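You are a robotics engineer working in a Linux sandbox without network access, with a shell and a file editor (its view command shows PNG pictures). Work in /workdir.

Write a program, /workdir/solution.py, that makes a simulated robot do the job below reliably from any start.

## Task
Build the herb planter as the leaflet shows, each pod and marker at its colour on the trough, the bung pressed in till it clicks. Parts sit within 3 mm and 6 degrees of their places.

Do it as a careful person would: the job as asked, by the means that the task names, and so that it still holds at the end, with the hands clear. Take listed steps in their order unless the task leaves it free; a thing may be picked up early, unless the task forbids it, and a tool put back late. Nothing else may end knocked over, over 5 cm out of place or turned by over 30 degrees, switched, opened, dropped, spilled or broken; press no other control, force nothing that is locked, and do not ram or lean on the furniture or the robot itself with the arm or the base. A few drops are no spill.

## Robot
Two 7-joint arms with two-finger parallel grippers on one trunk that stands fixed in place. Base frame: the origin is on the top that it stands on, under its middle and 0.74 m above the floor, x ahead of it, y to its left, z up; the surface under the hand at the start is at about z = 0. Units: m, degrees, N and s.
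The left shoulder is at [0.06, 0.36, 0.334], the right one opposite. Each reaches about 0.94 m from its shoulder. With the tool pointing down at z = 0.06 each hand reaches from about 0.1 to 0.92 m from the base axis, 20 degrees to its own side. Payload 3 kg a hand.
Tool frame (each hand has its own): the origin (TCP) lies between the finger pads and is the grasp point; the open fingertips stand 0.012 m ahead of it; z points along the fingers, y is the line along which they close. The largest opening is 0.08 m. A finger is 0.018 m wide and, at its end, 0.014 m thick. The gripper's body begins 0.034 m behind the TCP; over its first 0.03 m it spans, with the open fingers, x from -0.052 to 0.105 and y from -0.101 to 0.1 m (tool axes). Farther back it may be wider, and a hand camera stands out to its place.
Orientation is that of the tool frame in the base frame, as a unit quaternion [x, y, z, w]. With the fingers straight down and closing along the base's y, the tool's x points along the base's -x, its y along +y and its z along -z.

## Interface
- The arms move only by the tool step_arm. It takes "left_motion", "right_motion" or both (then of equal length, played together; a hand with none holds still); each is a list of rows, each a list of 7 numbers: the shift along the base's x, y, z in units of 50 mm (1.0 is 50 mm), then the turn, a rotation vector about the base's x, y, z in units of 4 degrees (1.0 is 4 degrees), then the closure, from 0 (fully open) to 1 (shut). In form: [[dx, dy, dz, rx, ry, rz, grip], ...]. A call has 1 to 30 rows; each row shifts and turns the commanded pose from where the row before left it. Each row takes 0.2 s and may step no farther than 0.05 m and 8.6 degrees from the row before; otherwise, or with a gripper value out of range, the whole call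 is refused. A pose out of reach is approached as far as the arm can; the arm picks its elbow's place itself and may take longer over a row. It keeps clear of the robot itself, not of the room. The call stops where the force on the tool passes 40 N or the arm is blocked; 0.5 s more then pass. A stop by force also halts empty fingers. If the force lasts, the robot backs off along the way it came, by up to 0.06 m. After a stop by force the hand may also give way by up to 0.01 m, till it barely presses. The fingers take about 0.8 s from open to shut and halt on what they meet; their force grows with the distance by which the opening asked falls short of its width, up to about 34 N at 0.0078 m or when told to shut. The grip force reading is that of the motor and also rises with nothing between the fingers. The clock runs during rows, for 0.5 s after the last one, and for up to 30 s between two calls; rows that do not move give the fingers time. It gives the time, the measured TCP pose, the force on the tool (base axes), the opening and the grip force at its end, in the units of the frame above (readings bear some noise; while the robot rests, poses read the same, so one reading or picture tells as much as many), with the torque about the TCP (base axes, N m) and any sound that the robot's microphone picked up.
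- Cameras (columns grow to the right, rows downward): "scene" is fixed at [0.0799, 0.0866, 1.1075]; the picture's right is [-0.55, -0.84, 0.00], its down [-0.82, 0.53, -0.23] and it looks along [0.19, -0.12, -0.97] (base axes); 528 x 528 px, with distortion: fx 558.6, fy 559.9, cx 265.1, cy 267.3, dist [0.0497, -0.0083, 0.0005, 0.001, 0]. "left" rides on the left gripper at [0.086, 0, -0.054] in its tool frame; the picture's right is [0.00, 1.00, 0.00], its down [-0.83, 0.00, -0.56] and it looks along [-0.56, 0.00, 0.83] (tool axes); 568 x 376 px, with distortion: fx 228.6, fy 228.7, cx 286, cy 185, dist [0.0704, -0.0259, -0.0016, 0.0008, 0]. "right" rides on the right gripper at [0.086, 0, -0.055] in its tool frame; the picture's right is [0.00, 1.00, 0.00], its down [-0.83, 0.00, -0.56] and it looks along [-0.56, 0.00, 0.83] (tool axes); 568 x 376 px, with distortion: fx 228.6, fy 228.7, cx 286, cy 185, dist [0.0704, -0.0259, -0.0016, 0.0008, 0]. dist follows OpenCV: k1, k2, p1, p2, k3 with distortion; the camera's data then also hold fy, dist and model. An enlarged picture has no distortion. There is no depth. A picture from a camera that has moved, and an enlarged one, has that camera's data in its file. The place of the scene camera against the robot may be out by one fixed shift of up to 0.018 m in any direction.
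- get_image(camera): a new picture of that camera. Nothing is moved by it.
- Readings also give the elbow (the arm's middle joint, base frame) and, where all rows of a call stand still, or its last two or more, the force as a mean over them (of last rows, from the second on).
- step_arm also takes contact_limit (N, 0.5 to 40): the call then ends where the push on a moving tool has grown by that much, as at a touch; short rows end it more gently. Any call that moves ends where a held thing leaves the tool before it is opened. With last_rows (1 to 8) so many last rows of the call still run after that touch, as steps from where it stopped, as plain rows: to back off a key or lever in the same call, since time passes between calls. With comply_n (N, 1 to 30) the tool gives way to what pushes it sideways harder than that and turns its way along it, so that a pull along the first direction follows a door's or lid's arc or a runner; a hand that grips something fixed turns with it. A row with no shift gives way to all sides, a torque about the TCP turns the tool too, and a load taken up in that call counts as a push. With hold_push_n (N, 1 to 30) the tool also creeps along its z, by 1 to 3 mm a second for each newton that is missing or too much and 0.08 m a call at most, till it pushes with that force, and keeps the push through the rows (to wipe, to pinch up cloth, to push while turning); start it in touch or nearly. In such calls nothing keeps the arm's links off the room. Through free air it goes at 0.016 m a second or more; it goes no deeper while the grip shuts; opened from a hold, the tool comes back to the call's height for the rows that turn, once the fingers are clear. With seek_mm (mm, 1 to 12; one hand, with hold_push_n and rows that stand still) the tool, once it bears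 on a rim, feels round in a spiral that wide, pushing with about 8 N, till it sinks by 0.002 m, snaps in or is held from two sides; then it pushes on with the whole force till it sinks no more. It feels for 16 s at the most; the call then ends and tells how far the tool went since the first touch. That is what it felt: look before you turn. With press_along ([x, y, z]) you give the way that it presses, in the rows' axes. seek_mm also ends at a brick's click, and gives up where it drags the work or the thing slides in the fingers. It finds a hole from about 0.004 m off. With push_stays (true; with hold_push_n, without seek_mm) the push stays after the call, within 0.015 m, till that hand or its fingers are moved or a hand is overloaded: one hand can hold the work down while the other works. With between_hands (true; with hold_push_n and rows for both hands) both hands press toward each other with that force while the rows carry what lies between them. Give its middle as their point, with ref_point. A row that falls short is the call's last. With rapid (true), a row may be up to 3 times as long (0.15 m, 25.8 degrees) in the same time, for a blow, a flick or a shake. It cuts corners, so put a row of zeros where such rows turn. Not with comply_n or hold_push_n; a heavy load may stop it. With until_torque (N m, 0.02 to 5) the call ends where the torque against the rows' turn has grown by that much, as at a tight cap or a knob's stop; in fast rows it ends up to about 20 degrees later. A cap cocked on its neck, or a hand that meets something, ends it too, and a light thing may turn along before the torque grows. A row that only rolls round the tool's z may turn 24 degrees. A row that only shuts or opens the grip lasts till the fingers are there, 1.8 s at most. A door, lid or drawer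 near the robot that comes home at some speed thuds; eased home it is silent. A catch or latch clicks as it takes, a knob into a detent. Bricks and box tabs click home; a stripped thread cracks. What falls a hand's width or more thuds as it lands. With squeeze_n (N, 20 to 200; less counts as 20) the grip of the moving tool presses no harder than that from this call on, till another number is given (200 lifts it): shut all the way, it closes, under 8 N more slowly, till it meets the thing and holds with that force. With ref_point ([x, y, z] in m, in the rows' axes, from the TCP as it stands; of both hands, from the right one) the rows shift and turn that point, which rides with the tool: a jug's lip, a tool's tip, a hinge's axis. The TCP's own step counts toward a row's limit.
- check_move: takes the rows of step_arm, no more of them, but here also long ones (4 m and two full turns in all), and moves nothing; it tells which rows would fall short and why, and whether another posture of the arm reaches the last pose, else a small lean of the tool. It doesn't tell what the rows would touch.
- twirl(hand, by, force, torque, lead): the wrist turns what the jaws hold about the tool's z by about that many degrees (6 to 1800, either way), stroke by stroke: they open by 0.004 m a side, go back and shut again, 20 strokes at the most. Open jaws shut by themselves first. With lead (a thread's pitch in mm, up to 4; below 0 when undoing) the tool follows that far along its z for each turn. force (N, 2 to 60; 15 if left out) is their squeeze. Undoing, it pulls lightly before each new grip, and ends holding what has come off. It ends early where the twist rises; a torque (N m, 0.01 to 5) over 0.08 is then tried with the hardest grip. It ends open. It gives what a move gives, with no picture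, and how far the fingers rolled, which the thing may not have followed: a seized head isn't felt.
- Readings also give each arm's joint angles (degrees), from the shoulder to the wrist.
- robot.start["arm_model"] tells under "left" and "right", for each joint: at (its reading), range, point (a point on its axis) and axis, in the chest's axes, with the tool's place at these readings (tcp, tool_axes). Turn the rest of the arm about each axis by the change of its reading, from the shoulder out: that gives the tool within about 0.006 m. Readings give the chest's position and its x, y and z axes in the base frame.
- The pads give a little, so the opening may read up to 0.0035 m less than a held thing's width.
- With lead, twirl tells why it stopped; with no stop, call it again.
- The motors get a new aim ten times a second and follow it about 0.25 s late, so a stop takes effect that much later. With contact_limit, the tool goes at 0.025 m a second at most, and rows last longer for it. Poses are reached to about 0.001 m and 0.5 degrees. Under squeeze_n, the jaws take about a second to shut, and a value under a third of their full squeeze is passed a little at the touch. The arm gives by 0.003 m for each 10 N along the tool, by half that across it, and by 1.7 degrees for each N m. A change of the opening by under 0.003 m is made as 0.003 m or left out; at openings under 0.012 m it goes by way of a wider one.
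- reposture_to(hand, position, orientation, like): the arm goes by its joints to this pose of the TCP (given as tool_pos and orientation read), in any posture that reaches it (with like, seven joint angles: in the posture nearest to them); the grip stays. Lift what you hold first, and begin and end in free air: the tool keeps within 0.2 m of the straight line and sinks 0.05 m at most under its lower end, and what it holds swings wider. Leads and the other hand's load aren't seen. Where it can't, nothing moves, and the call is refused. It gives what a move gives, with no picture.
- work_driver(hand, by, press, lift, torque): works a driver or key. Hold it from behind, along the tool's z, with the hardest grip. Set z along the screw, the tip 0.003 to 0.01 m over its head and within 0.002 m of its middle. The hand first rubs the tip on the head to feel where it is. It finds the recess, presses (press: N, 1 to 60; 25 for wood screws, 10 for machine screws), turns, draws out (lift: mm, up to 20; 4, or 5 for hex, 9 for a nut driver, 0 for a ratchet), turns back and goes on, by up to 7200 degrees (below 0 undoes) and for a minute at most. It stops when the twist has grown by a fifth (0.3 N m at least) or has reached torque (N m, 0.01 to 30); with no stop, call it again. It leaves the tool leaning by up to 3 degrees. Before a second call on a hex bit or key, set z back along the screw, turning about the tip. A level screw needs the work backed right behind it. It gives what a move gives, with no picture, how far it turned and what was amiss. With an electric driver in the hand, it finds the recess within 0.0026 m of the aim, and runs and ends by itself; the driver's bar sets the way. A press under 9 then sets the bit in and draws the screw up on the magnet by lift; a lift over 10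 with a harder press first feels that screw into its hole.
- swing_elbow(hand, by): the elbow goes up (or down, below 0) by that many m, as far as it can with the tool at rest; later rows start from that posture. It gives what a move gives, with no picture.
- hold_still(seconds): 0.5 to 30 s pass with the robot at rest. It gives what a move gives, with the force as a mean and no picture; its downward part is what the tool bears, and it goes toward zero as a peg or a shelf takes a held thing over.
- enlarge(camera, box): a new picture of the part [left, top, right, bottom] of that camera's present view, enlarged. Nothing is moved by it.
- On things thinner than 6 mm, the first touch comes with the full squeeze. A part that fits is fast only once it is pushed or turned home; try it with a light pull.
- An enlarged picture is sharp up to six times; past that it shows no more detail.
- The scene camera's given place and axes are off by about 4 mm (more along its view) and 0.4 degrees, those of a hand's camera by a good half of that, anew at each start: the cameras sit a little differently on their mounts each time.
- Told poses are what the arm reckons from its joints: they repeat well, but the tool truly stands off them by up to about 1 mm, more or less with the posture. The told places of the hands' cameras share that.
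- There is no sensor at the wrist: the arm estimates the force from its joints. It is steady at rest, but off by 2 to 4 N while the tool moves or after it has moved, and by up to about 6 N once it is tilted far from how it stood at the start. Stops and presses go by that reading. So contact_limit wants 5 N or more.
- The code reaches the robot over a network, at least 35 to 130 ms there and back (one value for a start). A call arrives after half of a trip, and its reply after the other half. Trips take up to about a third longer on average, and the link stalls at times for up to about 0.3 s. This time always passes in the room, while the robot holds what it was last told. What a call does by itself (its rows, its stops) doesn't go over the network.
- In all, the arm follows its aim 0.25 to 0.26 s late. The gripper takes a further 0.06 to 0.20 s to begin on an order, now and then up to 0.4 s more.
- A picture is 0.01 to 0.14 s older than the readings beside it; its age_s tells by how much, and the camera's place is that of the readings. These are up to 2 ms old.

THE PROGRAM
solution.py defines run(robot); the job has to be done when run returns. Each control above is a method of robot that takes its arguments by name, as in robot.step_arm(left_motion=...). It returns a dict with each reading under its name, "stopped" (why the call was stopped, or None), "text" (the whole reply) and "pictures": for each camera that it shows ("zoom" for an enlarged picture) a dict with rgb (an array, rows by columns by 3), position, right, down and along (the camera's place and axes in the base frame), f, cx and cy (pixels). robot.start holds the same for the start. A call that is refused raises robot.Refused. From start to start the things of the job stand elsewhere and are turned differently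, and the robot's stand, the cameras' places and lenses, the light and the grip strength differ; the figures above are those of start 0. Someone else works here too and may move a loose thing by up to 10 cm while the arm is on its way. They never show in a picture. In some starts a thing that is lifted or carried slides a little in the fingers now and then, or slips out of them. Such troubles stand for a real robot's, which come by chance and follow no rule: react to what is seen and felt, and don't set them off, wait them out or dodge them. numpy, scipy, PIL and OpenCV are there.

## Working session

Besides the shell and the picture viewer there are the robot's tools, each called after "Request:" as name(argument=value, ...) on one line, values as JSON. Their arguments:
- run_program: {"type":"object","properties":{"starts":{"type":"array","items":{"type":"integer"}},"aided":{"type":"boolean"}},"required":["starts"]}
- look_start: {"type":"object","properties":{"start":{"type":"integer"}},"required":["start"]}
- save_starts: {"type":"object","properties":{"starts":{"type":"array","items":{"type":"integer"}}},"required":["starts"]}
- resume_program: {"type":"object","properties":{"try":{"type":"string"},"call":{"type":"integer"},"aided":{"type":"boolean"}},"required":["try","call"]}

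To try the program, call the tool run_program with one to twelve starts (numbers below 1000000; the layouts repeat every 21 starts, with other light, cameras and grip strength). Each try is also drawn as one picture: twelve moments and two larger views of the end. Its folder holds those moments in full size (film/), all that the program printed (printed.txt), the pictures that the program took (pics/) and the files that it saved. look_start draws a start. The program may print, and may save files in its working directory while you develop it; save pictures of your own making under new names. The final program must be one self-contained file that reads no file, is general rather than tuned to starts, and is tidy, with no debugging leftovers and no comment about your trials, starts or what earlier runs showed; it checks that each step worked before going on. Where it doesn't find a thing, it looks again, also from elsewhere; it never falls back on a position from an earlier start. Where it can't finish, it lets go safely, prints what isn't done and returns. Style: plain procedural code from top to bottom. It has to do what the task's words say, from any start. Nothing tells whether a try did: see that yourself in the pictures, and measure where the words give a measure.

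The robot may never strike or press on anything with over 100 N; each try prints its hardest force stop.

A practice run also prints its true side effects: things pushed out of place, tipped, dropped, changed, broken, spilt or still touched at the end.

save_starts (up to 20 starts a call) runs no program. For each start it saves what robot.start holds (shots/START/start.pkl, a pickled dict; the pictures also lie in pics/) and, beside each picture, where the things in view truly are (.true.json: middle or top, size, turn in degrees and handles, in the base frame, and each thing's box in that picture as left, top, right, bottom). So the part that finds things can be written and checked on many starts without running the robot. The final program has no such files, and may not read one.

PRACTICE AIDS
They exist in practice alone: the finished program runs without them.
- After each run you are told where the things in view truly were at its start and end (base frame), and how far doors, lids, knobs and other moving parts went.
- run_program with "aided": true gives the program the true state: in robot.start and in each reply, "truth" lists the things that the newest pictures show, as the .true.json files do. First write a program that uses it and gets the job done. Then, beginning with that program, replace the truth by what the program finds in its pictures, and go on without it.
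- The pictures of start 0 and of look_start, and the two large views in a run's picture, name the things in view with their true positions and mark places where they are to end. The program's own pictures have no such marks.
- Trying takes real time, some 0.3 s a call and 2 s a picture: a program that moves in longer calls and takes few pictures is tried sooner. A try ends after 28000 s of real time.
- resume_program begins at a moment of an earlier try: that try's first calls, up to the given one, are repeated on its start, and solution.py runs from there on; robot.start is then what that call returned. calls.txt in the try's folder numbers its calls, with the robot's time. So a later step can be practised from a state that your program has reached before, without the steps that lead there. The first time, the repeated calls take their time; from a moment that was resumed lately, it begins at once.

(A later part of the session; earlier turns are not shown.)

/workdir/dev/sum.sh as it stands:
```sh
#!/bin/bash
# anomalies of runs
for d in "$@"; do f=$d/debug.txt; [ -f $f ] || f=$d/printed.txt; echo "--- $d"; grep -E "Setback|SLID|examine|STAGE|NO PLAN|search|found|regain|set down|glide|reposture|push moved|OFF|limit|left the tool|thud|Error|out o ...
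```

```bash
cd /workdir; dev/sum.sh runs/032* 2>&1 | cut -c1-220 | head -150
```

```text
--- runs/032_start21
Setback: the dome is not where it was.
[ 365  67] search dome [ 488.08 -419.41   11.19]
[ 379  73]   examine dome [ 416. -352.    9.    0.  100.] 0.44 -> (array([ 415., -354.,   10.,    0.,  -67.]), '0.48')
[ 379  73]   found (array([ 415.45, -353.51,   10.14,    0.14,  -67.18]), '0.48')
[ 591 110]    reposture False [ -35.  -26.   74.  153. -145.  -20.    7.] [  10.    0.   50.  136. -100.   13.  -29.]
[ 661 127]    push moved [0.1 0.  0. ] F [-3.7  3.3 10.1]
[ 670 127]    push moved [-1.2  0.  -3.3] F [-2.3  0.5  2.1]
[ 691 127]    push moved [ 0.4  0.3 -4. ] F [-2.7  0.6  3. ]
[ 883 157]      stopped: stopped in row 7 (left hand): the held thing left the tool 
Setback: the bar has slipped out of the fingers.
[ 887 157] search bar [464.65 -76.49 108.64]
[ 906 163]   examine bar [466. -75.  48.   0. -88.] 0.81 -> (array([466., -75.,  51.,   0., -88.]), '0.66')
[ 906 163]   found (array([465.89, -74.72,  50.6 ,   0.03, -87.6 ]), '0.66')
[ 926 165]      stopped: stopped in row 5 (left hand): the held thing left the tool 
Setback: the bar has slipped out of the fingers.
[ 930 165] search bar [465.04 -75.48  82.05]
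[ 950 171]   examine bar [467. -75.  48.   0. -88.] 0.77 -> (array([466., -75.,  51.,   0., -88.]), '0.65')
[ 950 171]   found (array([466.38, -74.67,  50.6 ,   0.05, -87.93]), '0.65')
--- runs/032_start22
[ 105  22]    push moved [ 0.3 -0.2 -5.7] F [-2.7  2.4  7.2]
Setback: the basket is not where it was.
[ 212  39] search basket [ 276.59 -345.17   10.42]
[ 234  45]   examine basket [ 303. -432.   10.    0.   24.] 0.57 -> (array([ 303., -431.,   11.,    0.,   27.]), '0.54')
[ 234  45]   found (array([ 302.76, -431.39,   11.03,    0.1 ,   26.84]), '0.54')
[ 318  58]      stopped: stopped in row 1 (left hand): the force on the tool passed its limit at 40 N (the readings are from after the stop) 
[ 607 109]    push moved [ -0.1   0.  -14.8] F [-2.  -3.1 13.1]
[ 636 112]    reposture False [ -38.  -24.   70.  153. -145.  -19.    1.] [ 19.  -2.  34. 139. -96.  10. -35.]
[ 652 118]    push moved [ -0.1   0.1 -10. ] F [ 0.9 -0.3 -0.8]
[ 724 125]    push moved [ 0.3  0.5 -5.4] F [ 0.3 -0.7  1.2]
[ 925 155]      stopped: stopped in row 11 (left hand): the held thing left the tool 
Setback: the bar has slipped out of the fingers.
[ 929 155] search bar [ 478.9  -104.58  155.42]
[ 950 161]   examine bar [ 480. -100.   49.    0.  -88.] 0.81 -> (array([ 480., -100.,   49.,    0.,  -88.]), '0.76')
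[ 950 161]   found (array([479.51, -99.97,  48.91,   0.01, -88.42]), '0.76')
--- runs/032_start24
[ 401  73]    in hand 0.36 bottom [-0.89  0.58 -0.68] top [ 0.84 -0.31 -0.39] turn [-0.82 -1.92 -0.98] SLID
[ 459  83]    reposture False [ 69.  43.   9.  80.  -7.  58. -65.] [ 50.  10. -36.  95.  -4.  81. -48.]
[ 461  83]    reposture False [ 69.  43.   9.  80.  -7.  58. -65.] [ 61.  26. -15.  88.  -5.  70. -57.]
[ 462  83]    reposture False [ 69.  43.   9.  80.  -7.  58. -65.] [ 67.  35.  -5.  84.  -5.  63. -61.]
[ 464  83]    reposture False [ 69.  43.   9.  80.  -7.  58. -65.] [ 68.  39.   2.  82.  -6.  60. -63.]
[ 467  83]    glide [ 240.07 -347.78  165.74]
[ 614 114]    push moved [ -0.6   0.2 -15.4] F [-1.2 -2.9 13.3]
[ 619 115] == bung: right cost 65 lean 30 yaw 90 at [ 168. -166.   21.  180.   45.] STAGE (17s)
[ 660 117]    reposture False [ 67.  22. -92. 164.  67.  86.   7.] [ 64. -30.   2. 115.   1.  95.   6.]
[ 662 117]    reposture False [ 67.  22. -92. 164.  67.  86.   7.] [ 61.  -4. -40. 140.  34.  91.   6.]
[ 723 125]    push moved [ 0.  -0.1  0. ] F [-2.8  0.3 10.6]
[ 733 125]    push moved [-1.3 -3.7 -1.5] F [0.3 0.8 0.8]
Setback: the bung stuck 6 mm short of its seat.
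[ 748 129]    push moved [0.  0.1 0. ] F [-3.   0.3 10.2]
[ 759 129]    push moved [-2.2 -5.  -1.9] F [0.7 1.6 0.8]
[ 787 129]    push moved [ 4.6  5.8 -1.8] F [-1.  -0.3 -1.5]
Setback: the bung has not clicked home.
[ 805 129]    push moved [ 1.2  3.6 -7.7] F [-0.9  0.2  0.6]
[1007 162]    push moved [ 0.3 -0.9  0. ] F [1.8 1.2 7.8]
[1017 162]    push moved [  1.4  -2.5 -11.1] F [0.1 1.4 1.8]
--- runs/032_start25
Setback: the plate is not where it was.
[  86  18] search plate [193.01 -79.01   8.15]
[ 116  24]   examine plate [ 200. -141.    9.    0.   90.] 0.66 -> (array([ 199., -141.,   10.,    0.,   90.]), '0.74')
[ 116  24]   found (array([ 199.02, -141.17,    9.7 ,    0.07,   89.85]), '0.74')
[ 159  30]    push moved [ 0.4 -0.7 -6.1] F [-1.1  4.  11.1]
[ 406  68]    reposture False [-13.  -7.  72. 146.  -5.  62.  20.] [-41.  27. 118. 135. -28.  62.  15.]
[ 408  68]    reposture False [-13.  -7.  72. 146.  -5.  62.  20.] [-26.  10.  94. 140. -17.  62.  18.]
[ 603 104]    push moved [ -0.4  -0.4 -14.9] F [-2.6 -3.7 11. ]
[ 674 114]      stopped: None {'right hand out of reach, approached as far as the arm can': "row 4 (row 4: the arm would meet the robot's body; short by 0.004 m and 0.0 d
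Setback: the right hand was held up on its way down.
[ 767 129] == bung: left cost 70 lean 27 yaw 74 at [ 117. -250.   20.  180. -147.] STAGE (67s)
[ 806 130]      stopped: None {'left hand out of reach, approached as far as the arm can': "row 8 (row 8: the arm would meet the robot's body; short by 0.005 m and 0.0 de
Setback: the left hand was held up on its way down.
[ 808 130] == bung: right cost 75 lean 60 yaw -108 at [ 117. -250.   20.  180.  177.] STAGE (36s)
[ 867 132]    reposture False [-45.  -9.  46. 140.  -7.  87.  18.] [-30.  12.  92. 164. -14.  78.   9.]
[ 877 132]    reposture False [ -91.   18.   54.  156. -139.  -23.   43.] [-72.  -6.  23. 135. -70.  36.  34.]
Setback: the bung has to be taken another way.
[ 958 143]    push moved [ 0.   0.  -0.3] F [-0.6 -1.6  8.7]
[ 980 143]    push moved [ 0.3  0.5 -3.6] F [-0.5  1.1  0.6]
--- runs/032_start27
[ 226  41]      stopped: None {'left hand out of reach, approached as far as the arm can': "row 3 (row 3: the arm would meet the robot's body; short by 0.004 m and 0.0 de
Setback: the left hand was held up on its way down.
[ 248  43]      stopped: None {'left hand out of reach, approached as far as the arm can': "row 3 (row 3: the arm would meet the robot's body; short by 0.004 m and 0.0 de
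Setback: the left hand was held up on its way down.
[ 484  80]    reposture False [  6. -20.  -6. 163.  77.  18.  18.] [ -2. -18. -37. 164. 141. -20.  42.]
[ 636 108] == tube: right cost 26 lean 15 yaw 162 at [178. 173.  10.   0. 147.] STAGE (30s)
[ 811 125] == bung: left cost 45 lean 11 yaw 59 at [ 165. -255.   10.    0.   67.] STAGE (12s)
[ 898 137]    push moved [ 0.5 -0.8 -0.9] F [-2.6 -0.7  8.8]
[ 919 137]    push moved [ 0.1 -0.2 -4.6] F [-1.8  1.8  1.4]
[ 951 139]    reposture False [70. 51.  2. 61.  4. 90. 13.] [  68.   58.    6.   53.   -4.   46. -183.]
[1051 157]    in hand 0.79 bottom [-0.51  0.09  1.43] top [ 1.11 -0.    1.43] turn [-0.03 -0.54  0.03] SLID
--- runs/032_start29
[ 103  22]    push moved [ 0.4  0.3 -0.8] F [ 0.7 -0.7  7. ]
[ 122  22]    push moved [-5.5  2.6 -1.1] F [ 1.9 -7.2  4.8]
Setback: the plate stuck 3 mm short of its seat.
[ 143  30]    push moved [ 0.7 -0.1 -6. ] F [-2.6  2.6  8.1]
[ 669 129] == bung: left cost 36 lean 0 yaw 6 at [ 191. -213.   14.   90.  -84.] STAGE (15s)
[ 775 139]    push moved [0. 0. 0.] F [-2.3 -4.2 10.7]
[ 787 139]    push moved [ 0.2  0.7 -2.7] F [ 0.  -0.4 -0.2]
[ 808 139]    push moved [-0.1  0.  -4.9] F [-2.4  0.3  3.3]
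--- runs/032_start30
[ 182  36]    push moved [ 0.   0.2 -0.1] F [-1.1 -0.8  5.5]
[ 186  37] == basket: right cost 64 lean 50 yaw -160 at [ 210. -416.   16.   79.  -83.] STAGE (27s)
[ 221  38]      stopped: None {'right hand out of reach, approached as far as the arm can': "row 8 (row 8: the arm would meet the robot's body; short by 0.005 m and 0.0 d
Setback: the right hand was held up on its way down.
[ 223  38] == basket: left cost 70 lean 11 yaw 7 at [ 209. -415.   16.   79.  -83.] STAGE (29s)
[ 259  38]    reposture False [ 61.  68.  34.  50. -21.  69. -89.] [ 48.  22. -26.  80. -10.  87. -60.]
[ 260  38]    reposture False [ 61.  68.  34.  50. -21.  69. -89.] [ 54.  45.   6.  65. -17.  78. -74.]
[ 261  38]    reposture False [ 61.  68.  34.  50. -21.  69. -89.] [ 58.  56.  20.  58. -19.  74. -81.]
[ 263  38]    reposture False [ 61.  68.  34.  50. -21.  69. -89.] [ 60.  62.  26.  54. -20.  71. -85.]
[ 265  38]      stopped: None {'left hand out of reach, approached as far as the arm can': 'row 4 (row 4: the arm would meet the other arm; short by 0.019 m and 3.0 degre
[ 265  38]    glide [ 197.67 -416.34  122.74]
Setback: the left arm found no free way.
[ 267  38] == basket: right cost 89 lean 44 yaw -164 at [ 209. -415.   16.   79.  -83.] STAGE (29s)
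[ 330  41]    in hand 0.29 bottom [-4.79  0.36  2.77] top [-4.6   1.73  2.42] turn [-0.92  0.41  1.12] SLID
[ 381  48]    push moved [-0.1 -0.6 -0.1] F [-2.  -2.4  9. ]
[ 457  63] == yellow pod: left cost 42 lean 19 yaw 2 at [204. -36.  14.  86. -88.] STAGE (21s)
[ 555  69]    reposture False [ -35.  -43.   69.  160. -144.   -8. -161.] [  7. -24.  32. 160. -58.  26. -70.]
[ 573  73]    push moved [-0.1  0.1 -0.4] F [-0.8  0.9  9.2]
[ 797 113]    reposture False [ -33.  -31.   47.  162. -133.  -25.  -27.] [ 59.  12.  12. 137. -48.  32. -69.]
[ 800 113]    reposture False [ -33.  -31.   47.  162. -133.  -25.  -27.] [ 14. -10.  28. 150. -90.   4. -49.]
[ 841 122]    reposture False [ 52.  -7. -46. 137. -71.  34.  15.] [  62.   16.  -92.  158. -143.  -27.   34.]
[ 859 126]    push moved [0. 0. 0.] F [-2.2 -3.6  9.7]
[ 868 126]    push moved [-0.3 -0.5 -3.3] F [-0.5 -1.1  0.2]
[ 888 126]    push moved [ 0.1 -0.3 -4.3] F [ 1.3 -0.3  0.7]
Setback: the bung has not clicked home.
[ 903 126]    push moved [0.  0.2 0.1] F [ 0.2 -0.2  0.9]
Setback: the bung has not clicked home.
[ 917 126]      stopped: stopped in row 12 (right hand): the force on the tool passed its limit at 42 N (the readings are from after the stop) 
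[ 917 126]    push moved [0.  0.2 0. ] F [-0.3  1.   0.2]
Setback: the bung has not clicked home.
Setback: the bung does not go home.
[ 919 126] search bung [330.03 -51.32  61.19]
[ 974 136]   examine bung [331. -54.  62.   0.  60.] 0.45 -> (array([ 332.,  -55.,   63.,    0., -108.]), '0.52')
[ 974 136]   found (array([ 331.64,  -54.54,   63.06,    0.02, -107.85]), '0.52')
[1000 141] regain
Setback: the trough was not where it had been.
[1021 149]    push moved [ 0.2 -0.3 -0.2] F [-2.4 -3.1  8.6]
[1030 149]    push moved [-0.9 -1.3 -2.6] F [0.6 0.  0.3]
[1050 149]    push moved [ 0.4  0.3 -3.6] F [0.7 0.7 1.7]
Setback: the bung has not clicked home.
[1065 149]    push moved [0.1 0.1 0. ] F [ 0.  -0.3  3.1]
Setback: the bung has not clicked home.
[1081 149]      stopped: stopped in row 15 (right hand): the force on the tool passed its limit at 42 N (the readings are from after the stop) 
[1081 149]    push moved [0. 0. 0.] F [ 1.4 -0.1  0. ]
Setback: the bung has not clicked home.
Setback: the bung does not go home.
[1082 149] search bung [372.65 -37.23  61.34]
[1134 159]   examine bung [374. -40.  62.   0. -55.] 0.42 -> (array([374., -41.,  63.,   0., -74.]), '0.50')
[1134 159]   found (array([373.61, -40.61,  63.35,   0.02, -74.1 ]), '0.50')
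[1159 164] regain
[1162 164]      stopped: None {'heard': 'pop, thud'}
Setback: the trough was not where it had been.
```

```bash
cd /workdir; cat src/80_handle.py src/90_run.py
```

```text
# ---------------------------------------------------------------- taking and placing

GENTLE_GRIP, FIRM_GRIP = 20, 200
TOUCH = 7
LIGHT_PUSH = 10
BUNG_PUSHES = (30, 35, 40)


def go_to(hand, joints):
    there = travel(hand, joints)
    play(hand, [np.zeros(6)] * (1 if there else 5))
    if not there:
        raise Setback('the %s arm found no free way' % hand)


def come_down(hand, tool, way, height, leeway=0):
    """Lines the tool up with a pose where it is, then comes down along a way to a height over it, slowly at the end.
    Gives how far above that height it has ended, as after a touch; some leeway may be allowed for that."""
    start = aim_of(hand)
    above = max(height, (start[:3, 3] - tool[:3, 3]) @ way)
    stops = [start] + [shifted(tool, way * level) for level in (above, min(above, max(height, 7)), height)]
    rows = [row for one, two, stride in zip(stops, stops[1:], (5, 4.5, 1.5)) for row in rows_to(one, two, stride)]
    play(hand, rows + [np.zeros(6)], contact_limit=TOUCH + 2)
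    miss = (tool_of(hand) - stops[-1])[:3, 3]
    if np.linalg.norm(miss - way * np.clip(miss @ way, 0, leeway)) > 3.2:
        now['missed'][hand].append(tool)
        raise Setback('the %s hand was held up on its way down' % hand)
    return miss @ way


def rise(hand):
    """Takes a hand, with what it holds, straight up until it is clear of everything; after a stop it starts anew."""
    for _ in range(3):
        scene = scene_for(hand)
        tools = np.array([shifted(tool_of(hand), height * UP) for height in range(0, 260, 10)])
        clear = ball_gap(scene['solids'], tools, scene['balls']) > 19
        top = tools[clear.argmax() if clear.any() else 12]
        slow = shifted(tools[0], UP * min(18, top[2, 3] - tools[0][2, 3]))
        if clear[0] or not play(hand, rows_to(tools[0], slow, 6) + rows_to(slow, top, 15) + [np.zeros(6)]):
            return


def refit(views, part, spreads):
    """Corrects a loose part's pose from close views. One that stood square is taken to stand so still, unless they
    speak against it. If the last view should show the part and does not, it counts as lost."""
    kind, hiders = part['kind'], solids_around(part)
    if fit(views[-1:], kind, part['pose'], [[0.1] * 6], hiders)[2] < 20:
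        return
    score, pose = rated(views, part, part['pose'], spreads)
    if score < SURE:
        other_score, other = best_rest(views, part, pose, (0, MAT_TOP, TOP))
        if other_score > max(SURE, 1.3 * score):
            score, pose = other_score, other
    score, pose = grounded(views, part, score, pose)
    if tilt_of(part['pose']) < 1 < tilt_of(pose):
        square = rated(views, part, part['pose'], [[*spread[:2], 1, 0.2, 0.2, spread[5]] for spread in spreads])
        if square[0] > LIKELY and not outdoes(views, kind, pose, square[1], hiders):
            score, pose = square
    if min(score, fit(views[-1:], kind, pose, [[0.5] * 6], hiders, slack=0.5)[0]) < 0.8 * LIKELY:
        lose(part, 'is not where it was')
    part['pose'] = levelled(kind, pose)


def take(plan):
    """Looks at a part from above, then from nearer, grips it and lifts it."""
    part, hand, hold = plan['part'], plan['hand'], plan['hold']
    kind = part['kind']
    set_jaws(hand, hold['width'] + SPARE_OPENING)
    go_to(hand, plan['joints'])
    pose, way, views = plan['pose'], unit((plan['top'] - plan['tool'])[:3, 3]), []
    for height, spreads in ((24, [[6, 6, 2, 5, 5, 8], [2, 2, 1.5, 4, 4, 3]]), (0, [[1.5, 1.5, 1.5, 3, 3, 2]])):
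        views.append(close_up(hand, box_of(part), 6 + height / 2))
        refit(views, part, spreads)
        pose = spun_like(kind, part['pose'], pose)
        tool = pose @ hold['tool']
        balls = np.vstack([PALM_BALLS, finger_balls(opening_of(hand))])
        if np.linalg.norm((tool - plan['tool'])[:3, 3]) > 12 or ball_gap(solids_around(part), tool, balls) < -1.5:
            raise Setback('the %s has to be taken another way' % kind)
        if come_down(hand, tool, way, height, hold['leeway']) > 0.8 and not height:
            play(hand, [np.append(0.8 * way, np.zeros(3)), np.zeros(6)])
    set_jaws(hand, 0, squeeze_n=FIRM_GRIP if kind in ('plate', 'bar', 'post', 'bung') else GENTLE_GRIP)
    if not -4 < opening_of(hand) - hold['width'] < 2:
        set_jaws(hand, max(opening_of(hand), hold['width']) + SPARE_OPENING)
        now['missed'][hand].append(tool)
        raise Setback('the fingers did not close on the %s' % kind)
    in_hand = inverse(tool_of(hand)) @ pose
    in_hand[1, 3] -= carry(in_hand, hold['tool'][:3, 3])[1]
    part.update({'in hand': in_hand, 'gripped': in_hand, 'hold': hold, 'width': opening_of(hand),
                 'bound for': plan['goal']['step'], 'has stuck': False})
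    now['held'][hand] = part
    rise(hand)


def look_in_hand(hand, views):
    """Measures how the part sits in the fingers: as it was gripped, unless the pictures show that it has slid or,
    beyond that, turned."""
    part, tool = now['held'][hand], tool_of(hand)
    kind, hiders, gripped = part['kind'], things_around(part), tool @ part['gripped']
    close = [0.8, 0.6, 0.8, 0.6, 0.5, 0.6]
    _, pose, _ = fit(views, kind, gripped, [close], hiders, tool, 0.15)
    for spreads in ([[2, 0.6, 3.5, 0.6, 0.5, 0.6], close], [[4, 1, 5, 2, 10, 3], [1.5, 0.6, 1.5, 1, 3, 1]]):
        _, rival, _ = best_of([fit(views, kind, shifted(gripped, -drop * UP), spreads, hiders, tool, 0.15) for drop in (1, 6, 12)])
        if outdoes(views, kind, rival, pose, hiders):
            pose, part['gripped'] = rival, inverse(tool) @ rival
    part.update({'pose': pose, 'in hand': inverse(tool) @ pose})


def track_trough(views, part):
    """Corrects the trough's pose from close views round a part; tells whether they show it."""
    hiders = [solid for other in now['parts'] if other['pose'] is not None
              for solid in placed(other['pose'], solids_of(other['kind']))]
    pivot = frame([*part['pose'][:2, 3], TOP], now['trough'][:3, :3])
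    spreads = [[3, 3, 1, 0.1, 0.1, 1], [0.7, 0.7, 0.7, 0.1, 0.1, 0.3]]
    score, pose, seen = fit(views, 'trough', now['trough'], spreads, hiders, pivot, 0.15)
    if score > LIKELY and seen > 12:
        set_trough(pose)
        return True
    return False


def look_at_trough(hand, views):
    """Gives how the trough's pose has changed, by some views or else by a wider one. If it has gone from its place,
    it is sought anew."""
    before, part = now['trough'], now['held'][hand]
    if not (track_trough(views, part) or track_trough([close_up(hand, carry(before, corners_of('trough')))], part)):
        regain_trough(hand)
        raise Setback('the trough was not where it had been')
    return now['trough'] @ inverse(before)


def peer_past(hand):
    """Measures the trough from a little aside, for a held part that hides it; gives how it has changed."""
    aside = np.append(-55 * now['trough'][:3, 1], np.zeros(3))
    play(hand, [aside / 4] * 4 + [np.zeros(6)] * 2)
    change = look_at_trough(hand, [])
    play(hand, [-aside / 4] * 4 + [np.zeros(6)] * 2)
    return change


def line_up(hand, pose, step):
    """Looks at the held part and its seat, comes down to just over the rim, and looks again until the part stands
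    square over it. Gives the part's pose at the seat as it is seen from there."""
    part = now['held'][hand]
    kind, planned = part['kind'], part['in hand']
    depth = depth_of(kind) if step else 0
    if step and kind == 'bar':
        pose = peer_past(hand) @ pose
    for look in range(4):
        views = [close_up(hand, box_of(part))]
        seat_shows = step and kind != 'bar'
        if seat_shows:
            views.append(close_up(hand, carry(pose, [(x, y, depth + z) for x in (-30, 30) for y in (-30, 30) for z in (0, 20)])))
        look_in_hand(hand, views)
        if seat_shows:
            pose = look_at_trough(hand, views) @ pose
        if np.linalg.norm(turn_between(planned, part['in hand'])) > 6:
            raise Setback('the %s has turned in the fingers' % kind)
        pose = spun_like(kind, pose, part['pose'])
        askew = np.linalg.norm(turn_between(part['pose'], pose))
        if look and askew < 0.3 + 0.15 * look and np.linalg.norm((pose - part['pose'])[:2, 3]) < 2:
            break
        come_down(hand, pose @ inverse(part['in hand']), UP, depth + 5)
    return pose


def sink(hand, place):
    """Takes the TCP over a place, then down to it until it touches, slowly at both ends; gives how far short it is."""
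    start = aim_of(hand)
    over = frame([*place[:2], start[2, 3]], start[:3, :3])
    way = max(0, start[2, 3] - place[2] + 1.5)
    stops = [shifted(over, -UP * depth) for depth in (0, min(9, way), max(min(9, way), way - 6), way)]
    rows = rows_to(start, over, 2)
    for upper, lower, stride in zip(stops, stops[1:], (1, 3.5, 1)):
        rows += rows_to(upper, lower, stride)
    play(hand, rows + [np.zeros(6)], contact_limit=TOUCH)
    return tool_of(hand)[2, 3] - place[2]


def insert(hand, place, short):
    """Lowers the held part into its seat. Where it catches, it is pushed a little, and on the rim it feels round.
    One that stops well inside for a second time may have slid in the fingers, and is left for a look to judge."""
    part = now['held'][hand]
    kind, depth = part['kind'], depth_of(part['kind'])
    wanted, allowed = (depth - 2, depth - 2) if kind == 'bung' else (short + 1.5, short + max(2, depth / 7))
    if part['has stuck']:
        allowed = max(allowed, 0.4 * depth)
    left = sink(hand, place)
    if left > wanted:
        play(hand, [np.zeros(6)] * 6, hold_push_n=LIGHT_PUSH, press_along=[0, 0, -1])
        left = sink(hand, np.append(aim_of(hand)[:2, 3], place[2]))
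    if left > allowed:
        play(hand, [np.zeros(6)] * 3, hold_push_n=LIGHT_PUSH, seek_mm=3, press_along=[0, 0, -1])
        left = sink(hand, np.append(aim_of(hand)[:2, 3], place[2]))
    if left > allowed:
        part['has stuck'] = True
        raise Setback('the %s stuck %.0f mm short of its seat' % (kind, left))


def let_go(hand):
    part = now['held'][hand]
    set_jaws(hand, part['width'] + SPARE_OPENING)
    now['held'][hand] = None
    rise(hand)
    part['pose'] = levelled(part['kind'], settled(part))


def put(hand, goal):
    """Carries the held part over its goal, lines it up, lowers it until it sits, and lets go."""
    part, step = now['held'][hand], goal['step']
    kind = part['kind']
    holds = [{'tool': inverse(part['in hand']), 'width': part['width']}]
    if np.abs(carry(part['hold']['tool'] @ part['in hand'], corners_of(kind)) - corners_of(kind)).max() < 3:
        holds.append(part['hold'])
    chosen = next(filter(None, (stance(hand, part, ways_to_put(part, hold, goal), joints_of(hand)) for hold in holds)), None)
    if chosen is None:
        raise Setback('the %s cannot be put there as it is held' % kind)
    go_to(hand, chosen['joints'])
    short = chosen['pose'][2, 3] - seat_pose(step)[2, 3] if step else 0
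    pose = line_up(hand, shifted(chosen['pose'], -short * UP), step)
    place = pose[:3, 3] - tool_of(hand)[:3, :3] @ part['in hand'][:3, 3]
    now['heard'], part['bound for'] = '', step
    if step:
        insert(hand, place, short)
    else:
        sink(hand, place)
    let_go(hand)
    part['shifts'] += 1
    if step:
        part.update(pose=levelled(kind, pose), seat=None if step['spare'] else step, checked=False)


def carry_to_spot(hand):
    """Takes the held part over a free spot, turning it only about the vertical."""
    part = now['held'][hand]
    middle = box_of(part).mean(0)
    tools = [frame([*spot[:2], middle[2]], rot(2, yaw)) @ shifted(tool_of(hand), -middle)
             for spot in free_spots(part, 5) for yaw in range(0, 360, 30)]
    joints = best_posture(hand, tools) if tools else None
    if joints is not None:
        go_to(hand, joints)


def set_down(hand):
    """Frees a hand of its part on a free spot: in one of the ways that it can rest, or failing that as it is held."""
    part = now['held'][hand]
    for tilt in sorted(RESTS[family(part['kind'])], key=lambda rest: abs(rest - tilt_of(part['pose']))):
        for goal in resting_goals(part, tilt) if now['held'][hand] else []:
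            if now['held'][hand]:
                attempt(put, hand, goal)
    if now['held'][hand]:
        attempt(carry_to_spot, hand)
    if now['held'][hand]:
        part['bound for'] = None
        sink(hand, tool_of(hand)[:3, 3] - UP * (box_of(part)[:, 2].min() + 5))
        let_go(hand)
        lose(part, 'has been set down as it was held')


def attempt(action, *arguments):
    """Gives an action's result, or None after a setback, from which the hands back off."""
    try:
        return action(*arguments)
    except Setback as setback:
        print('Setback: %s.' % setback)
    for hand in HANDS:
        attempt(rise, hand)
    return None


def press_home(part, push):
    """Presses the bung with the shut fingertips until it clicks."""
    hold = {'tool': frame([0, 0, corners_of('bung')[-1, 2] + depth_of('bung') + 14], DOWN), 'width': -SPARE_OPENING}
    ways = ways_to_take(part, hold)
    options = [dict(chosen, hand=hand) for hand in HANDS for chosen in [stance(hand, part, ways, joints_of(hand))] if chosen]
    if not options:
        raise Setback('the bung cannot be reached')
    chosen = min(options, key=lambda option: option['cost'])
    hand, home = chosen['hand'], chosen['tool'][:3, 3] - UP * (depth_of('bung') + 2)
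    set_jaws(hand, 0, squeeze_n=GENTLE_GRIP)
    go_to(hand, chosen['joints'])
    come_down(hand, chosen['tool'], UP, 3)
    sink(hand, home)
    play(hand, [[0, 0, -1, 0, 0, 0]] * 26, contact_limit=push)
    left = tool_of(hand)[2, 3] - home[2]
    rise(hand)
    if abs(left) > (3 if 'snap' in now['heard'] or 'click' in now['heard'] else 1.2):
        raise Setback('the bung has not clicked home')
    return True


def seated_pose(views, part):
    """How well some views show a part that has been put on its seat, and its pose there."""
    track_trough(views, part)
    kind, hiders = part['kind'], solids_around(part)
    seated = fit(views, kind, part['pose'], [[1.2, 1.2, 1.2, 1.5, 1.5, 1]], hiders)
    spreads = [[4, 4, 5, 7, 7, 2], [1.5, 1.5, 1.5, 2, 2, 1]]
    loose = best_of([fit(views, kind, shifted(part['pose'], height * UP), spreads, hiders) for height in (0, 7, 14)])
    score, pose, seen = loose if outdoes(views, kind, loose[1], seated[1], hiders) else seated
    return score * min(1, seen / 20), pose


def confirm(part):
    """Checks in a picture that a part sits at its seat, and in case of doubt from other sides."""
    hands = sorted(HANDS, key=lambda hand: np.linalg.norm((tool_of(hand) - part['pose'])[:3, 3]))
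    score, pose = seated_pose([close_up(hands[0], box_of(part), 25)], part)
    views, more = [], views_round(part, hands)
    for count in range(3):
        if score > SURE and sits_at(part['seat'], pose) and (count > 1 or not part['has stuck']):
            return
        views += islice(more, 1)
        score, pose = seated_pose(views, part)
    if score < (SURE + LIKELY) / 2:
        lose(part, 'does not show at its seat')
    if not sits_at(part['seat'], pose):
        part.update(pose=levelled(part['kind'], pose), seat=None)
        raise Setback('the %s does not sit right' % part['kind'])
# ---------------------------------------------------------------- the job

MOST_GOES = 16


def steps_for(herbs):
    """The leaflet's steps in their order: the kind of part and its place on the trough."""
    pots = [(k * PITCH, 8) for k in (-1, 0, 1)]
    steps = ([('plate', (0, 8))] + [('basket', pot) for pot in pots] + [(herb + ' pod', pot) for herb, pot in zip(herbs, pots)]
             + [('dome', pot) for pot in pots] + [(herb + ' marker', (pot[0], -39)) for herb, pot in zip(herbs, pots)]
             + [('bung', (-121, -30)), ('tube', (121, -30)), ('float', (121, -30))]
             + [('post', place) for place in POST_PLACES] + [('bar', (0, 8))])
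    return [{'kind': kind, 'place': place, 'spare': False, 'goes': 0} for kind, place in steps]


def parts_for(step):
    """The loose parts that could serve a step, after a search for any that have gone missing."""
    for part in lost_parts():
        if part['pose'] is None and not part['searches']:
            search(part)
    parts = [part for part in now['parts'] if part['kind'] == step['kind'] and part['seat'] is None]
    if all(part['pose'] is None for part in parts) and parts[0]['searches'] < 3:
        search(parts[0])
    if all(part['pose'] is None for part in parts):
        raise Setback('the %s is nowhere to be seen' % step['kind'])
    return [part for part in parts if part['pose'] is not None]


def move_part(plan):
    """Takes a part and puts it at its goal; if that fails three times, it is set down."""
    part, hand, step = plan['part'], plan['hand'], plan['goal']['step']
    take(plan)
    for _ in range(3):
        if now['held'][hand]:
            attempt(put, hand, seat_goal(part, step) if step else plan['goal'])
    if now['held'][hand]:
        set_down(hand)


def bring_part(step):
    """Makes one move toward having a part at a step's seat, unless one has already fallen into place."""
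    parts = parts_for(step)
    for part in parts:
        if sits_at(step, part['pose']):
            part.update(seat=step, checked=False)
            return
    plan = plan_step(step, parts)
    if plan is None:
        lose(parts[0], 'cannot be taken as it seems to lie')
    move_part(plan)


def parts_at(step):
    return [part for part in now['parts'] if part['seat'] is step]


def try_step(step):
    """One go at a step: brings a part if its seat is empty, and checks the one that is there."""
    if not parts_at(step):
        bring_part(step)
    for part in parts_at(step):
        if part['kind'] != 'bung':
            confirm(part)
        elif not any(attempt(press_home, part, push) for push in BUNG_PUSHES):
            lose(part, 'does not go home')
        part['checked'] = True


def build(steps):
    """Works on the first step that is not done, until none is left or one has had too many goes; gives those left."""
    while True:
        left = [step for step in steps if not any(part['checked'] for part in parts_at(step))]
        if not left or left[0]['goes'] == MOST_GOES:
            return left
        left[0]['goes'] += 1
        attempt(try_step, left[0])


def finish(left):
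    """Frees and parks the hands, and tells what is left to do."""
    for hand in HANDS:
        if now['held'][hand]:
            attempt(set_down, hand)
        rise(hand)
        travel(hand, REST)
    print('Not done: %s.' % ', '.join(step['kind'] for step in left) if left else 'The planter is built.')


def begin(robot):
    now.clear()
    now.update({'robot': robot, 'trough': None, 'fixtures': UNSEEN, 'lens': robot.start['pictures'], 'heard': '',
                'missed': {hand: [] for hand in HANDS}, 'closure': dict.fromkeys(HANDS, 0), 'held': dict.fromkeys(HANDS),
                'tool offset': dict.fromkeys(HANDS, np.zeros(3))})
    now['parts'] = [{'kind': step['kind'], 'pose': None, 'last pose': None, 'seat': None, 'checked': False,
                     'bound for': None, 'has stuck': False, 'searches': 1, 'shifts': 0} for step in steps_for(HERBS)]
    note(robot.start)
    now['aim'] = {hand: tool_of(hand) for hand in HANDS}


def run(robot):
    begin(robot)
    travel('right', REST)
    herbs = survey() or survey()
    if herbs is None:
        print('The trough or its labels could not be made out.')
    finish(build(steps_for(herbs)) if herbs else steps_for(HERBS))
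```

```bash
cd /workdir; cat src/00_head.py src/20_parts.py src/25_scene.py src/40_move.py
```

```text
"""Builds the herb planter with two arms. Lengths are in mm and angles in degrees throughout."""
from functools import lru_cache
from itertools import islice

import cv2
import numpy as np
from scipy.spatial.transform import Rotation
# ---------------------------------------------------------------- the kit

HERBS = ('green', 'purple', 'yellow')
TOP = 72.0
MAT_TOP = 10.0
PITCH = 66.0
POST_PLACES = [(148, 8), (-148, 8)]


def slab(length, width, bottom, top, x=0, y=0):
    return box([x - length / 2, y - width / 2, bottom], [x + length / 2, y + width / 2, top])


def hole(radius, height, x=0, y=0):
    return 'mark', drum(radius, height - 0.02, height + 0.02, x, y)


# Each kind of part as coloured pieces, standing upright on its own origin. A mark is drawn on a face.
PIECES = {
    'trough': [('trough', slab(330, 105, TOP - 0.1, TOP)), ('mark', slab(200.7, 58.7, TOP, TOP + 0.02, 0, 8)),
               hole(7.18, TOP, -148, 8), hole(7.18, TOP, 148, 8), hole(10.9, TOP, -121, -30), hole(10.07, TOP, 121, -30)]
    + [('mark', slab(12.5, 4.5, TOP, TOP + 0.02, k * PITCH, -39)) for k in (-1, 0, 1)],
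    'plate': [('cream', slab(199.8, 57.6, 0, 15))] + [hole(21.4, z, k * PITCH) for k in (-1, 0, 1) for z in (0, 15)],
    'basket': [('black', drum(25.9, 47, 55)), ('black', drum(16.95, 0, 47, top_radius=21)),
               hole(19.45, 55)],
    'dome': [('cream', drum(8, 39, 51.6)), ('cream', drum(8, 51.6, 53, top_radius=6.5)), ('clear', drum(29.5, 0, 34)),
             ('clear', drum(29.5, 34, 39, top_radius=24))],
    'bung': [('orange', drum(13.75, 8, 19.6)), ('orange', drum(13.75, 19.6, 20.6, top_radius=12.75)),
             ('orange', drum(10.6, 1.5, 8)), ('orange', drum(9.1, 0, 1.5, top_radius=10.6))],
    'tube': [('teal', drum(7.2, 0, 84)), ('glass', drum(9.8, 0.3, 83.7))],
    'float': [('red', drum(6.3, 80.2, 100)), ('red', drum(4.1, 78, 80.2, top_radius=6.3)), ('red', drum(2.4, 22, 78)),
              ('white', drum(6.7, 1, 22)), ('white', drum(5.7, 0, 1, top_radius=6.7))],
    'post': [('wood', drum(7, 2, 158)), ('wood', drum(5.5, 0, 2, top_radius=7)), ('wood', drum(4, 158, 168.5)),
             ('wood', drum(4, 168.5, 170, top_radius=2.7))],
    'bar': [('white', slab(330, 32, 0, 13)), ('mark', slab(240, 8, 13.4, 13.42))]
    + [hole(4.57, z, x) for x in (-148, 148) for z in (0, 13)],
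    'leaflet': [('cream', slab(420, 0.2, 5, 315))],
}
for herb in HERBS:
    PIECES[herb + ' pod'] = [(herb, drum(17.4, 54, 62)), (herb, drum(17.4, 62, 63, top_radius=16.3)),
                             ('brown', drum(17.38, 43, 54)), ('brown', drum(13.6, 1, 43, top_radius=17.38)),
                             ('brown', drum(12.5, 0, 1, top_radius=13.6))]
    PIECES[herb + ' marker'] = [(herb, slab(33.8, 3.5, 16.25, 45.8)), (herb, slab(12, 3.5, 0.2, 16.25))]


def solids_of(kind):
    return [solid for colour, solid in PIECES[kind] if colour != 'mark']


@lru_cache(None)
def corners_of(kind):
    """The corners of the box that just holds a part."""
    halves = [(at[:3, 3], size if shape == 'box' else np.array([size[:2].max(), size[:2].max(), size[2]]))
              for shape, at, size in solids_of(kind)]
    ends = np.min([middle - half for middle, half in halves], 0), np.max([middle + half for middle, half in halves], 0)
    return np.array([[ends[i][0], ends[j][1], ends[k][2]] for i in (0, 1) for j in (0, 1) for k in (0, 1)])


def middle_of(kind):
    return corners_of(kind).mean(0)


def span_of(kind):
    return np.ptp(corners_of(kind), axis=0).max()


# The mat, the stands of the lamp bar, the holders and what stands in them, in the frame of the trough as it is found.
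GROUND = [box([-400, -141, -5], [385, 158, MAT_TOP])] + [slab(14, 24, 10, 48, u, 117.3) for u in (-125, 125)]
HOLDERS = ([drum(13, 10, 28, -290, 72), drum(13, 10, 28, -355, 72), drum(12, 10, 28, -355, -28), drum(15, 10, 28, -355, -93)]
           + [slab(42, 14, 10, 27, -290, v) for v in (2, -53, -108)] + [drum(22, 10, 19, -225, v) for v in (-92.5, -17.5, 57.5)])
HOLDER_PLACES = {'post': [(-290, 72, 10), (-355, 72, 10)], 'float': [(-355, -28, 10)], 'tube': [(-355, -93, 10)],
                 'marker': [(-290, v, 11) for v in (2, -53, -108)], 'bar': [(0, 117.3, 49)]}
TROUGH_WALLS = [box([-165, -52.5, 0], [165, -21.4, TOP]), box([-165, 37.4, 0], [165, 52.5, TOP]), slab(330, 105, 0, 18),
                box([-165, -52.5, 0], [-100.4, 52.5, TOP]), box([100.4, -52.5, 0], [165, 52.5, TOP])]

# Where each kind belongs on the trough (the height of its bottom) and the height of the rim that it has to pass.
SEAT_HEIGHTS = {'plate': (66, TOP), 'basket': (35, 81), 'pod': (39, 90), 'dome': (81, 102), 'marker': (56, TOP),
                'bung': (64, TOP), 'tube': (18, TOP), 'float': (18, 102), 'post': (18, TOP), 'bar': (176, 188)}

# The tilts at which each kind can come to rest.
RESTS = {'trough': [0], 'plate': [0, 90], 'basket': [0, 80, 180], 'dome': [0, 90, 139], 'bung': [0, 66, 180], 'pod': [0, 84, 180],
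         'tube': [0, 90], 'float': [0, 90], 'post': [0, 90], 'bar': [0, 90, 180], 'marker': [0, 90]}


def family(kind):
    return kind.split()[-1]


def depth_of(kind):
    """How far a part goes down from the rim to its seat."""
    bottom, rim = SEAT_HEIGHTS[family(kind)]
    return rim - bottom


def is_round(kind):
    return solids_of(kind)[0][0] == 'drum'


@lru_cache(None)
def surface_of(kind, spacing=5.0):
    """Points all over a part's surface."""
    clouds = []
    for shape, at, size in solids_of(kind):
        steps = [np.linspace(-1, 1, int(2 * half / spacing) + 2) for half in size]
        if shape == 'box':
            cloud = np.stack(np.meshgrid(*steps), -1).reshape(-1, 3)
            cloud = cloud[np.abs(cloud).max(1) == 1] * size
        else:
            around = np.linspace(0, 2 * np.pi, 4 * int(1.5 * size[0] / spacing + 2), endpoint=False)
            rings = [(np.interp(z, [-1, 1], size[:2]), z * size[2]) for z in steps[2]]
            rings += [(share * size[k], z * size[2]) for k, z in enumerate((-1, 1)) for share in (0.3, 0.65)]
            cloud = np.array([(r * np.cos(a), r * np.sin(a), z) for r, z in rings for a in around])
        clouds.append(carry(at, cloud))
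    return np.vstack(clouds)


def tilt_of(pose):
    return angle(pose[..., :3, 2], UP)


def resting(kind, tilt, yaw, spot):
    """A part's pose with its middle over a spot and its lowest point at the spot's height."""
    axes = rot(2, yaw) @ rot(0, tilt)
    place = np.array(spot, float) - axes @ middle_of(kind)
    place[2] = spot[2] - (surface_of(kind) @ axes[2]).min()
    return frame(place, axes)
# ---------------------------------------------------------------- what stands where

# What is known at the moment: the robot's last readings, the hands' state and the things' poses.
now = {}

# The robot's own fixed parts, the table, and the space below, beyond and above that travelling arms stay out of.
BODY = ([box([-160, -35, 90], [82, 35, 150]), drum(52, 0, 100), box([-400, -35, 100], [30, 35, 450]),
         box([-400, -50, 450], [-40, 50, 1100])]
        + [solid for y in (-360, 360) for solid in (drum(78, 0, 145, 60, y), box([-100, y - 92, 0], [76, y + 92, 14]))])
TABLE = box([-400, -1200, -100], [1000, 1200, 0])
FENCE = [box([100, -700, 0], [700, 500, 76]), box([790, -1200, 0], [1300, 1200, 1500]), box([-400, -1200, 920], [1300, 1200, 1500])]

# Room left for the kit and the leaflet until they have been seen.
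UNSEEN = [box([140, -600, 0], [520, 400, 110]), box([320, 80, 0], [460, 400, 185]), box([520, -450, 0], [800, 300, 200]),
          box([570, -450, 0], [800, 300, 320])]


class Setback(Exception):
    """Something did not go as planned, and the step has to be tried afresh."""


def things_around(part=None):
    """The trough and the parts whose places are known, but for one, as solids."""
    solids = [] if now['trough'] is None else placed(now['trough'], TROUGH_WALLS)
    for other in now['parts']:
        if other is not part and other['pose'] is not None:
            solids += placed(other['pose'], solids_of(other['kind']))
    return solids


def solids_around(part=None):
    return [TABLE] + BODY + now['fixtures'] + things_around(part)


def lost_parts():
    return [part for part in now['parts'] if part['pose'] is None]


def haunts():
    """The columns of space in which the lost parts were last seen."""
    clouds = [carry(part['last pose'], corners_of(part['kind'])) for part in lost_parts() if part['last pose'] is not None]
    return [box([*(cloud.min(0)[:2] - 5), 0], np.minimum(cloud.max(0) + 5, [1e4, 1e4, 190])) for cloud in clouds]


def box_of(part):
    return carry(part['pose'], corners_of(part['kind']))


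def lose(part, why):
    part.update({'last pose': part['pose'], 'pose': None, 'seat': None, 'searches': 0})
    raise Setback('the %s %s' % (part['kind'], why))


def support_gap(part, pose):
    """How far a part in this pose floats over what could bear it; negative where it sinks in. In the opening that
    it was bound for, it can be at any height."""
    if part['bound for']:
        x, y, z = (pose - seat_pose(part['bound for']))[:3, 3]
        if np.hypot(x, y) < 10 and -4 < z < depth_of(part['kind']) and tilt_of(pose) < 30:
            return 0
    bearers = [TABLE] + BODY + placed(now['mat'], GROUND) + things_around(part)
    cores = [at[:3, 3] for _, at, _ in solids_of(part['kind'])]
    return distance(bearers, carry(pose, np.vstack([surface_of(part['kind']), cores])), 30).min()


def settled(part):
    """The pose in which a part that has been let go comes to rest."""
    kind, pose = part['kind'], part['pose']
    tilt = min(RESTS[family(kind)], key=lambda rest: abs(rest - tilt_of(pose)))
    axes = tip_onto(pose[:3, 2], rot(2, heading(pose[:3, 2])) @ rot(1, tilt) @ UP) @ pose[:3, :3]
    rest = frame(carry(pose, middle_of(kind)) - axes @ middle_of(kind), axes)
    return shifted(rest, -UP * support_gap(part, rest))


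def seat_pose(step):
    return now['trough'] @ frame([*step['place'], SEAT_HEIGHTS[family(step['kind'])][0]])


def sits_at(step, pose):
    """Whether a part in this pose has both of its ends at a step's seat, as nearly as the cameras can tell."""
    kind, on_seat = step['kind'], inverse(seat_pose(step)) @ pose
    ends = np.outer([0, 1], [0, 0, corners_of(kind)[-1, 2]]) if is_round(kind) else corners_of(kind)
    misses = [np.linalg.norm(carry(on_seat, ends @ rot(2, half_turn)) - ends, axis=1) for half_turn in (0, 180)]
    return tilt_of(on_seat) < 5 and any(miss.mean() < 3.5 and miss.max() < 6 for miss in misses)


def load_balls(kind, in_hand):
    points = carry(in_hand, surface_of(kind, 11.0))
    return np.hstack([points, np.full((len(points), 1), 2.0)])


def set_trough(pose):
    """Notes the trough's pose; the parts that sit on it go along."""
    for part in now['parts']:
        if part['seat'] is not None:
            part['pose'] = pose @ inverse(now['trough']) @ part['pose']
    now['trough'] = pose
# ---------------------------------------------------------------- moving

def note(reply):
    if 'left_tool_pos' in reply:
        now['readings'] = reply
        now['seen tool'] = {}
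        now['heard'] += str(reply.get('heard', ''))
    return reply


def reading(hand, name):
    return np.array(now['readings'][hand + '_' + name], float)


def joints_of(hand):
    return reading(hand, 'joint angles')


def opening_of(hand):
    return 1000 * float(reading(hand, 'opening'))


def tool_of(hand):
    """The tool's pose; a picture taken since the last move tells it more finely than the readings."""
    if hand in now['seen tool']:
        return now['seen tool'][hand]
    return frame(1000 * reading(hand, 'tool_pos') + now['tool offset'][hand],
                 Rotation.from_quat(reading(hand, 'orientation')).as_matrix())


def aim_of(hand):
    """The commanded pose, round which the tool scatters by some tenths of a mm and up to half a degree."""
    return shifted(now['aim'][hand], now['tool offset'][hand])


def check_held(hand, stopped):
    """Makes sure by the opening that a hand still has its part, if any. What has fallen near the trough may have
    knocked the parts that stand out of it, so these have to be checked again."""
    part = now['held'][hand]
    if part is None:
        return
    if 'left the tool' in (stopped or ''):
        note(now['robot'].hold_still(seconds=1.5))
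    part['pose'] = tool_of(hand) @ part['in hand']
    if opening_of(hand) < part['width'] - (2 if part['width'] < 16 else part['width'] / 2):
        now['held'][hand] = None
        if distance(placed(now['trough'], TROUGH_WALLS), box_of(part) * [1, 1, 0]).min() < 40:
            for other in now['parts']:
                other['checked'] &= family(other['kind']) not in ('dome', 'marker', 'float', 'post')
        lose(part, 'has slipped out of the fingers')


def play(hand, rows, **options):
    """Runs rows of shifts (mm) and turns (degrees) and keeps track of the commanded pose; gives the reason for a stop."""
    rows = np.array(rows, float)
    rows[:, :3] = np.diff(rows[:, :3].cumsum(0).round(1), axis=0, prepend=0)
    for batch in np.split(rows, range(30, len(rows), 30)):
        motion = [[*(row[:3] / 50).tolist(), *(row[3:] / 4).tolist(), now['closure'][hand]] for row in batch]
        stopped = note(now['robot'].step_arm(**{hand + '_motion': motion}, **options))['stopped']
        path = [now['aim'][hand]]
        for step in np.repeat(batch / 8, 8, axis=0):
            path.append(frame(path[-1][:3, 3] + step[:3], turn(step[3:]) @ path[-1][:3, :3]))
        reached = shifted(tool_of(hand), -now['tool offset'][hand])
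        nearest = min(path, key=lambda pose: np.linalg.norm((pose - reached)[:3, 3]))
        astray = np.linalg.norm((nearest - reached)[:3, 3]) > 2 or 'measured' in (stopped or '') or 'hold_push_n' in options
        now['aim'][hand] = reached if astray else nearest if stopped else path[-1]
        check_held(hand, stopped)
        if stopped:
            return stopped
    return None


def rows_to(start, end, stride):
    step = np.concatenate([end[:3, 3] - start[:3, 3], turn_between(start, end)])
    count = int(np.ceil(max(1, np.linalg.norm(step[:3]) / stride, np.linalg.norm(step[3:]) / 5)))
    return [step / count] * count


def set_jaws(hand, opening, **options):
    now['closure'][hand] = float(np.clip(1 - opening / 80, 0, 1))
    return play(hand, [np.zeros(6)] * (5 if opening else 7), **options)


def scene_for(hand, other=None):
    """What a moving arm has to reckon with."""
    part = now['held'][hand]
    load = None if part is None else load_balls(part['kind'], part['in hand'])
    balls = [PALM_BALLS, finger_balls(opening_of(hand))]
    return {'solids': solids_around(part) + FENCE + haunts(), 'other': joints_of(OTHER[hand]) if other is None else other,
            'load': load, 'balls': np.vstack(balls + ([] if load is None else [load]))}


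def glide(hand, tools):
    """Takes the tool through some poses by rows."""
    stops = [now['aim'][hand], *tools]
    play(hand, [row for start, end in zip(stops, stops[1:]) for row in rows_to(start, end, 30)] + [np.zeros(6)] * 2)


def reposture(hand, joints):
    """Asks the robot to go to a posture by its joints; tells whether it agreed to."""
    pose = tool_at(hand, joints)
    try:
        reply = note(now['robot'].reposture_to(hand=hand, position=(pose[:3, 3] / 1000).tolist(), like=joints.tolist(),
                                               orientation=Rotation.from_matrix(pose[:3, :3]).as_quat().tolist()))
    except now['robot'].Refused:
        return False
    now['aim'][hand] = shifted(tool_of(hand), -now['tool offset'][hand]) if reply['stopped'] else pose
    check_held(hand, reply['stopped'])
    return True


def swing(hand, joints, splits=5):
    """Goes to a posture in legs short enough for the tool to stay near a straight line and for the robot to agree;
    the shortest go by rows. Tells whether the arm got there."""
    start = joints_of(hand)
    tools = tool_at(hand, joint_line(start, joints))
    places = tools[:, :3, 3]
    chord = places[0] + np.linspace(0, 1, len(places))[:, None] * (places[-1] - places[0])
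    straight = np.linalg.norm(places - chord, axis=1).max() < 150 and places[:, 2].min() > places[[0, -1], 2].min() - 30
    if not (straight and reposture(hand, joints)):
        if splits and np.abs(joints - start).max() > 12:
            return swing(hand, (start + joints) / 2, splits - 1) and swing(hand, joints, splits - 1)
        glide(hand, tools[::-3][::-1])
    elbows = link_frames(hand, [joints, joints_of(hand)])[2][:, :3, 3]
    return np.linalg.norm(tool_of(hand)[:3, 3] - places[-1]) < 6 and np.linalg.norm(elbows[0] - elbows[1]) < 90


def miss_cost(hand, tools):
    """High for tool poses near those at which a hand has failed before."""
    marks = np.array([(0, 0, -150), (60, 0, 0)])
    aparts = [np.linalg.norm(carry(tools, marks) - carry(tool, marks), axis=-1).max(-1) for tool in now['missed'][hand]]
    return sum(30 * np.maximum(0, 1 - apart / 50) for apart in aparts)


def travel(hand, joints):
    """Goes to a posture through free air; the other arm makes way where it has to."""
    if np.abs(joints - joints_of(hand)).max() < 1:
        return True
    scene = scene_for(hand)
    in_the_way = self_gap(hand, joint_line(joints_of(hand), joints)[::2], scene['other'], scene['load']).min() < 90
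    if in_the_way and joints is not REST and np.abs(scene['other'] - REST).max() > 10:
        travel(OTHER[hand], REST)
        scene = scene_for(hand)
    route = joint_route(hand, joints_of(hand), joints, scene)
    if route is not None and all(swing(hand, stop) for stop in route):
        return True
    now['missed'][hand].append(tool_at(hand, joints))
    return False


def best_posture(hand, poses, costs=None):
    """The handiest free posture that gives one of these tool poses, or None."""
    scene = scene_for(hand, other=REST)
    poses = np.array(poses)
    costs = np.zeros(len(poses)) if costs is None else np.array(costs, float)
    costs = costs + miss_cost(hand, poses)
    free = ball_gap(scene['solids'], poses, scene['balls']) > 17
    options = [(postures(hand, pose, np.arange(-197.0, 108, 8)), cost) for pose, cost in zip(poses[free], costs[free])]
    if not options:
        return None
    joints = np.concatenate([found for found, _ in options])
    costs = np.concatenate([np.full(len(found), cost) for found, cost in options])
    costs = costs + posture_cost(hand, joints) + np.abs(joints - joints_of(hand)).max(-1) / 60
    joints = joints[np.argsort(costs)][:400]
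    joints = joints[joint_room(joints) > 4]
    if not len(joints):
        return None
    joints = joints[arm_gap(hand, joints, scene['solids'], REST, scene['load']) > 17]
    return joints[0] if len(joints) else None
```

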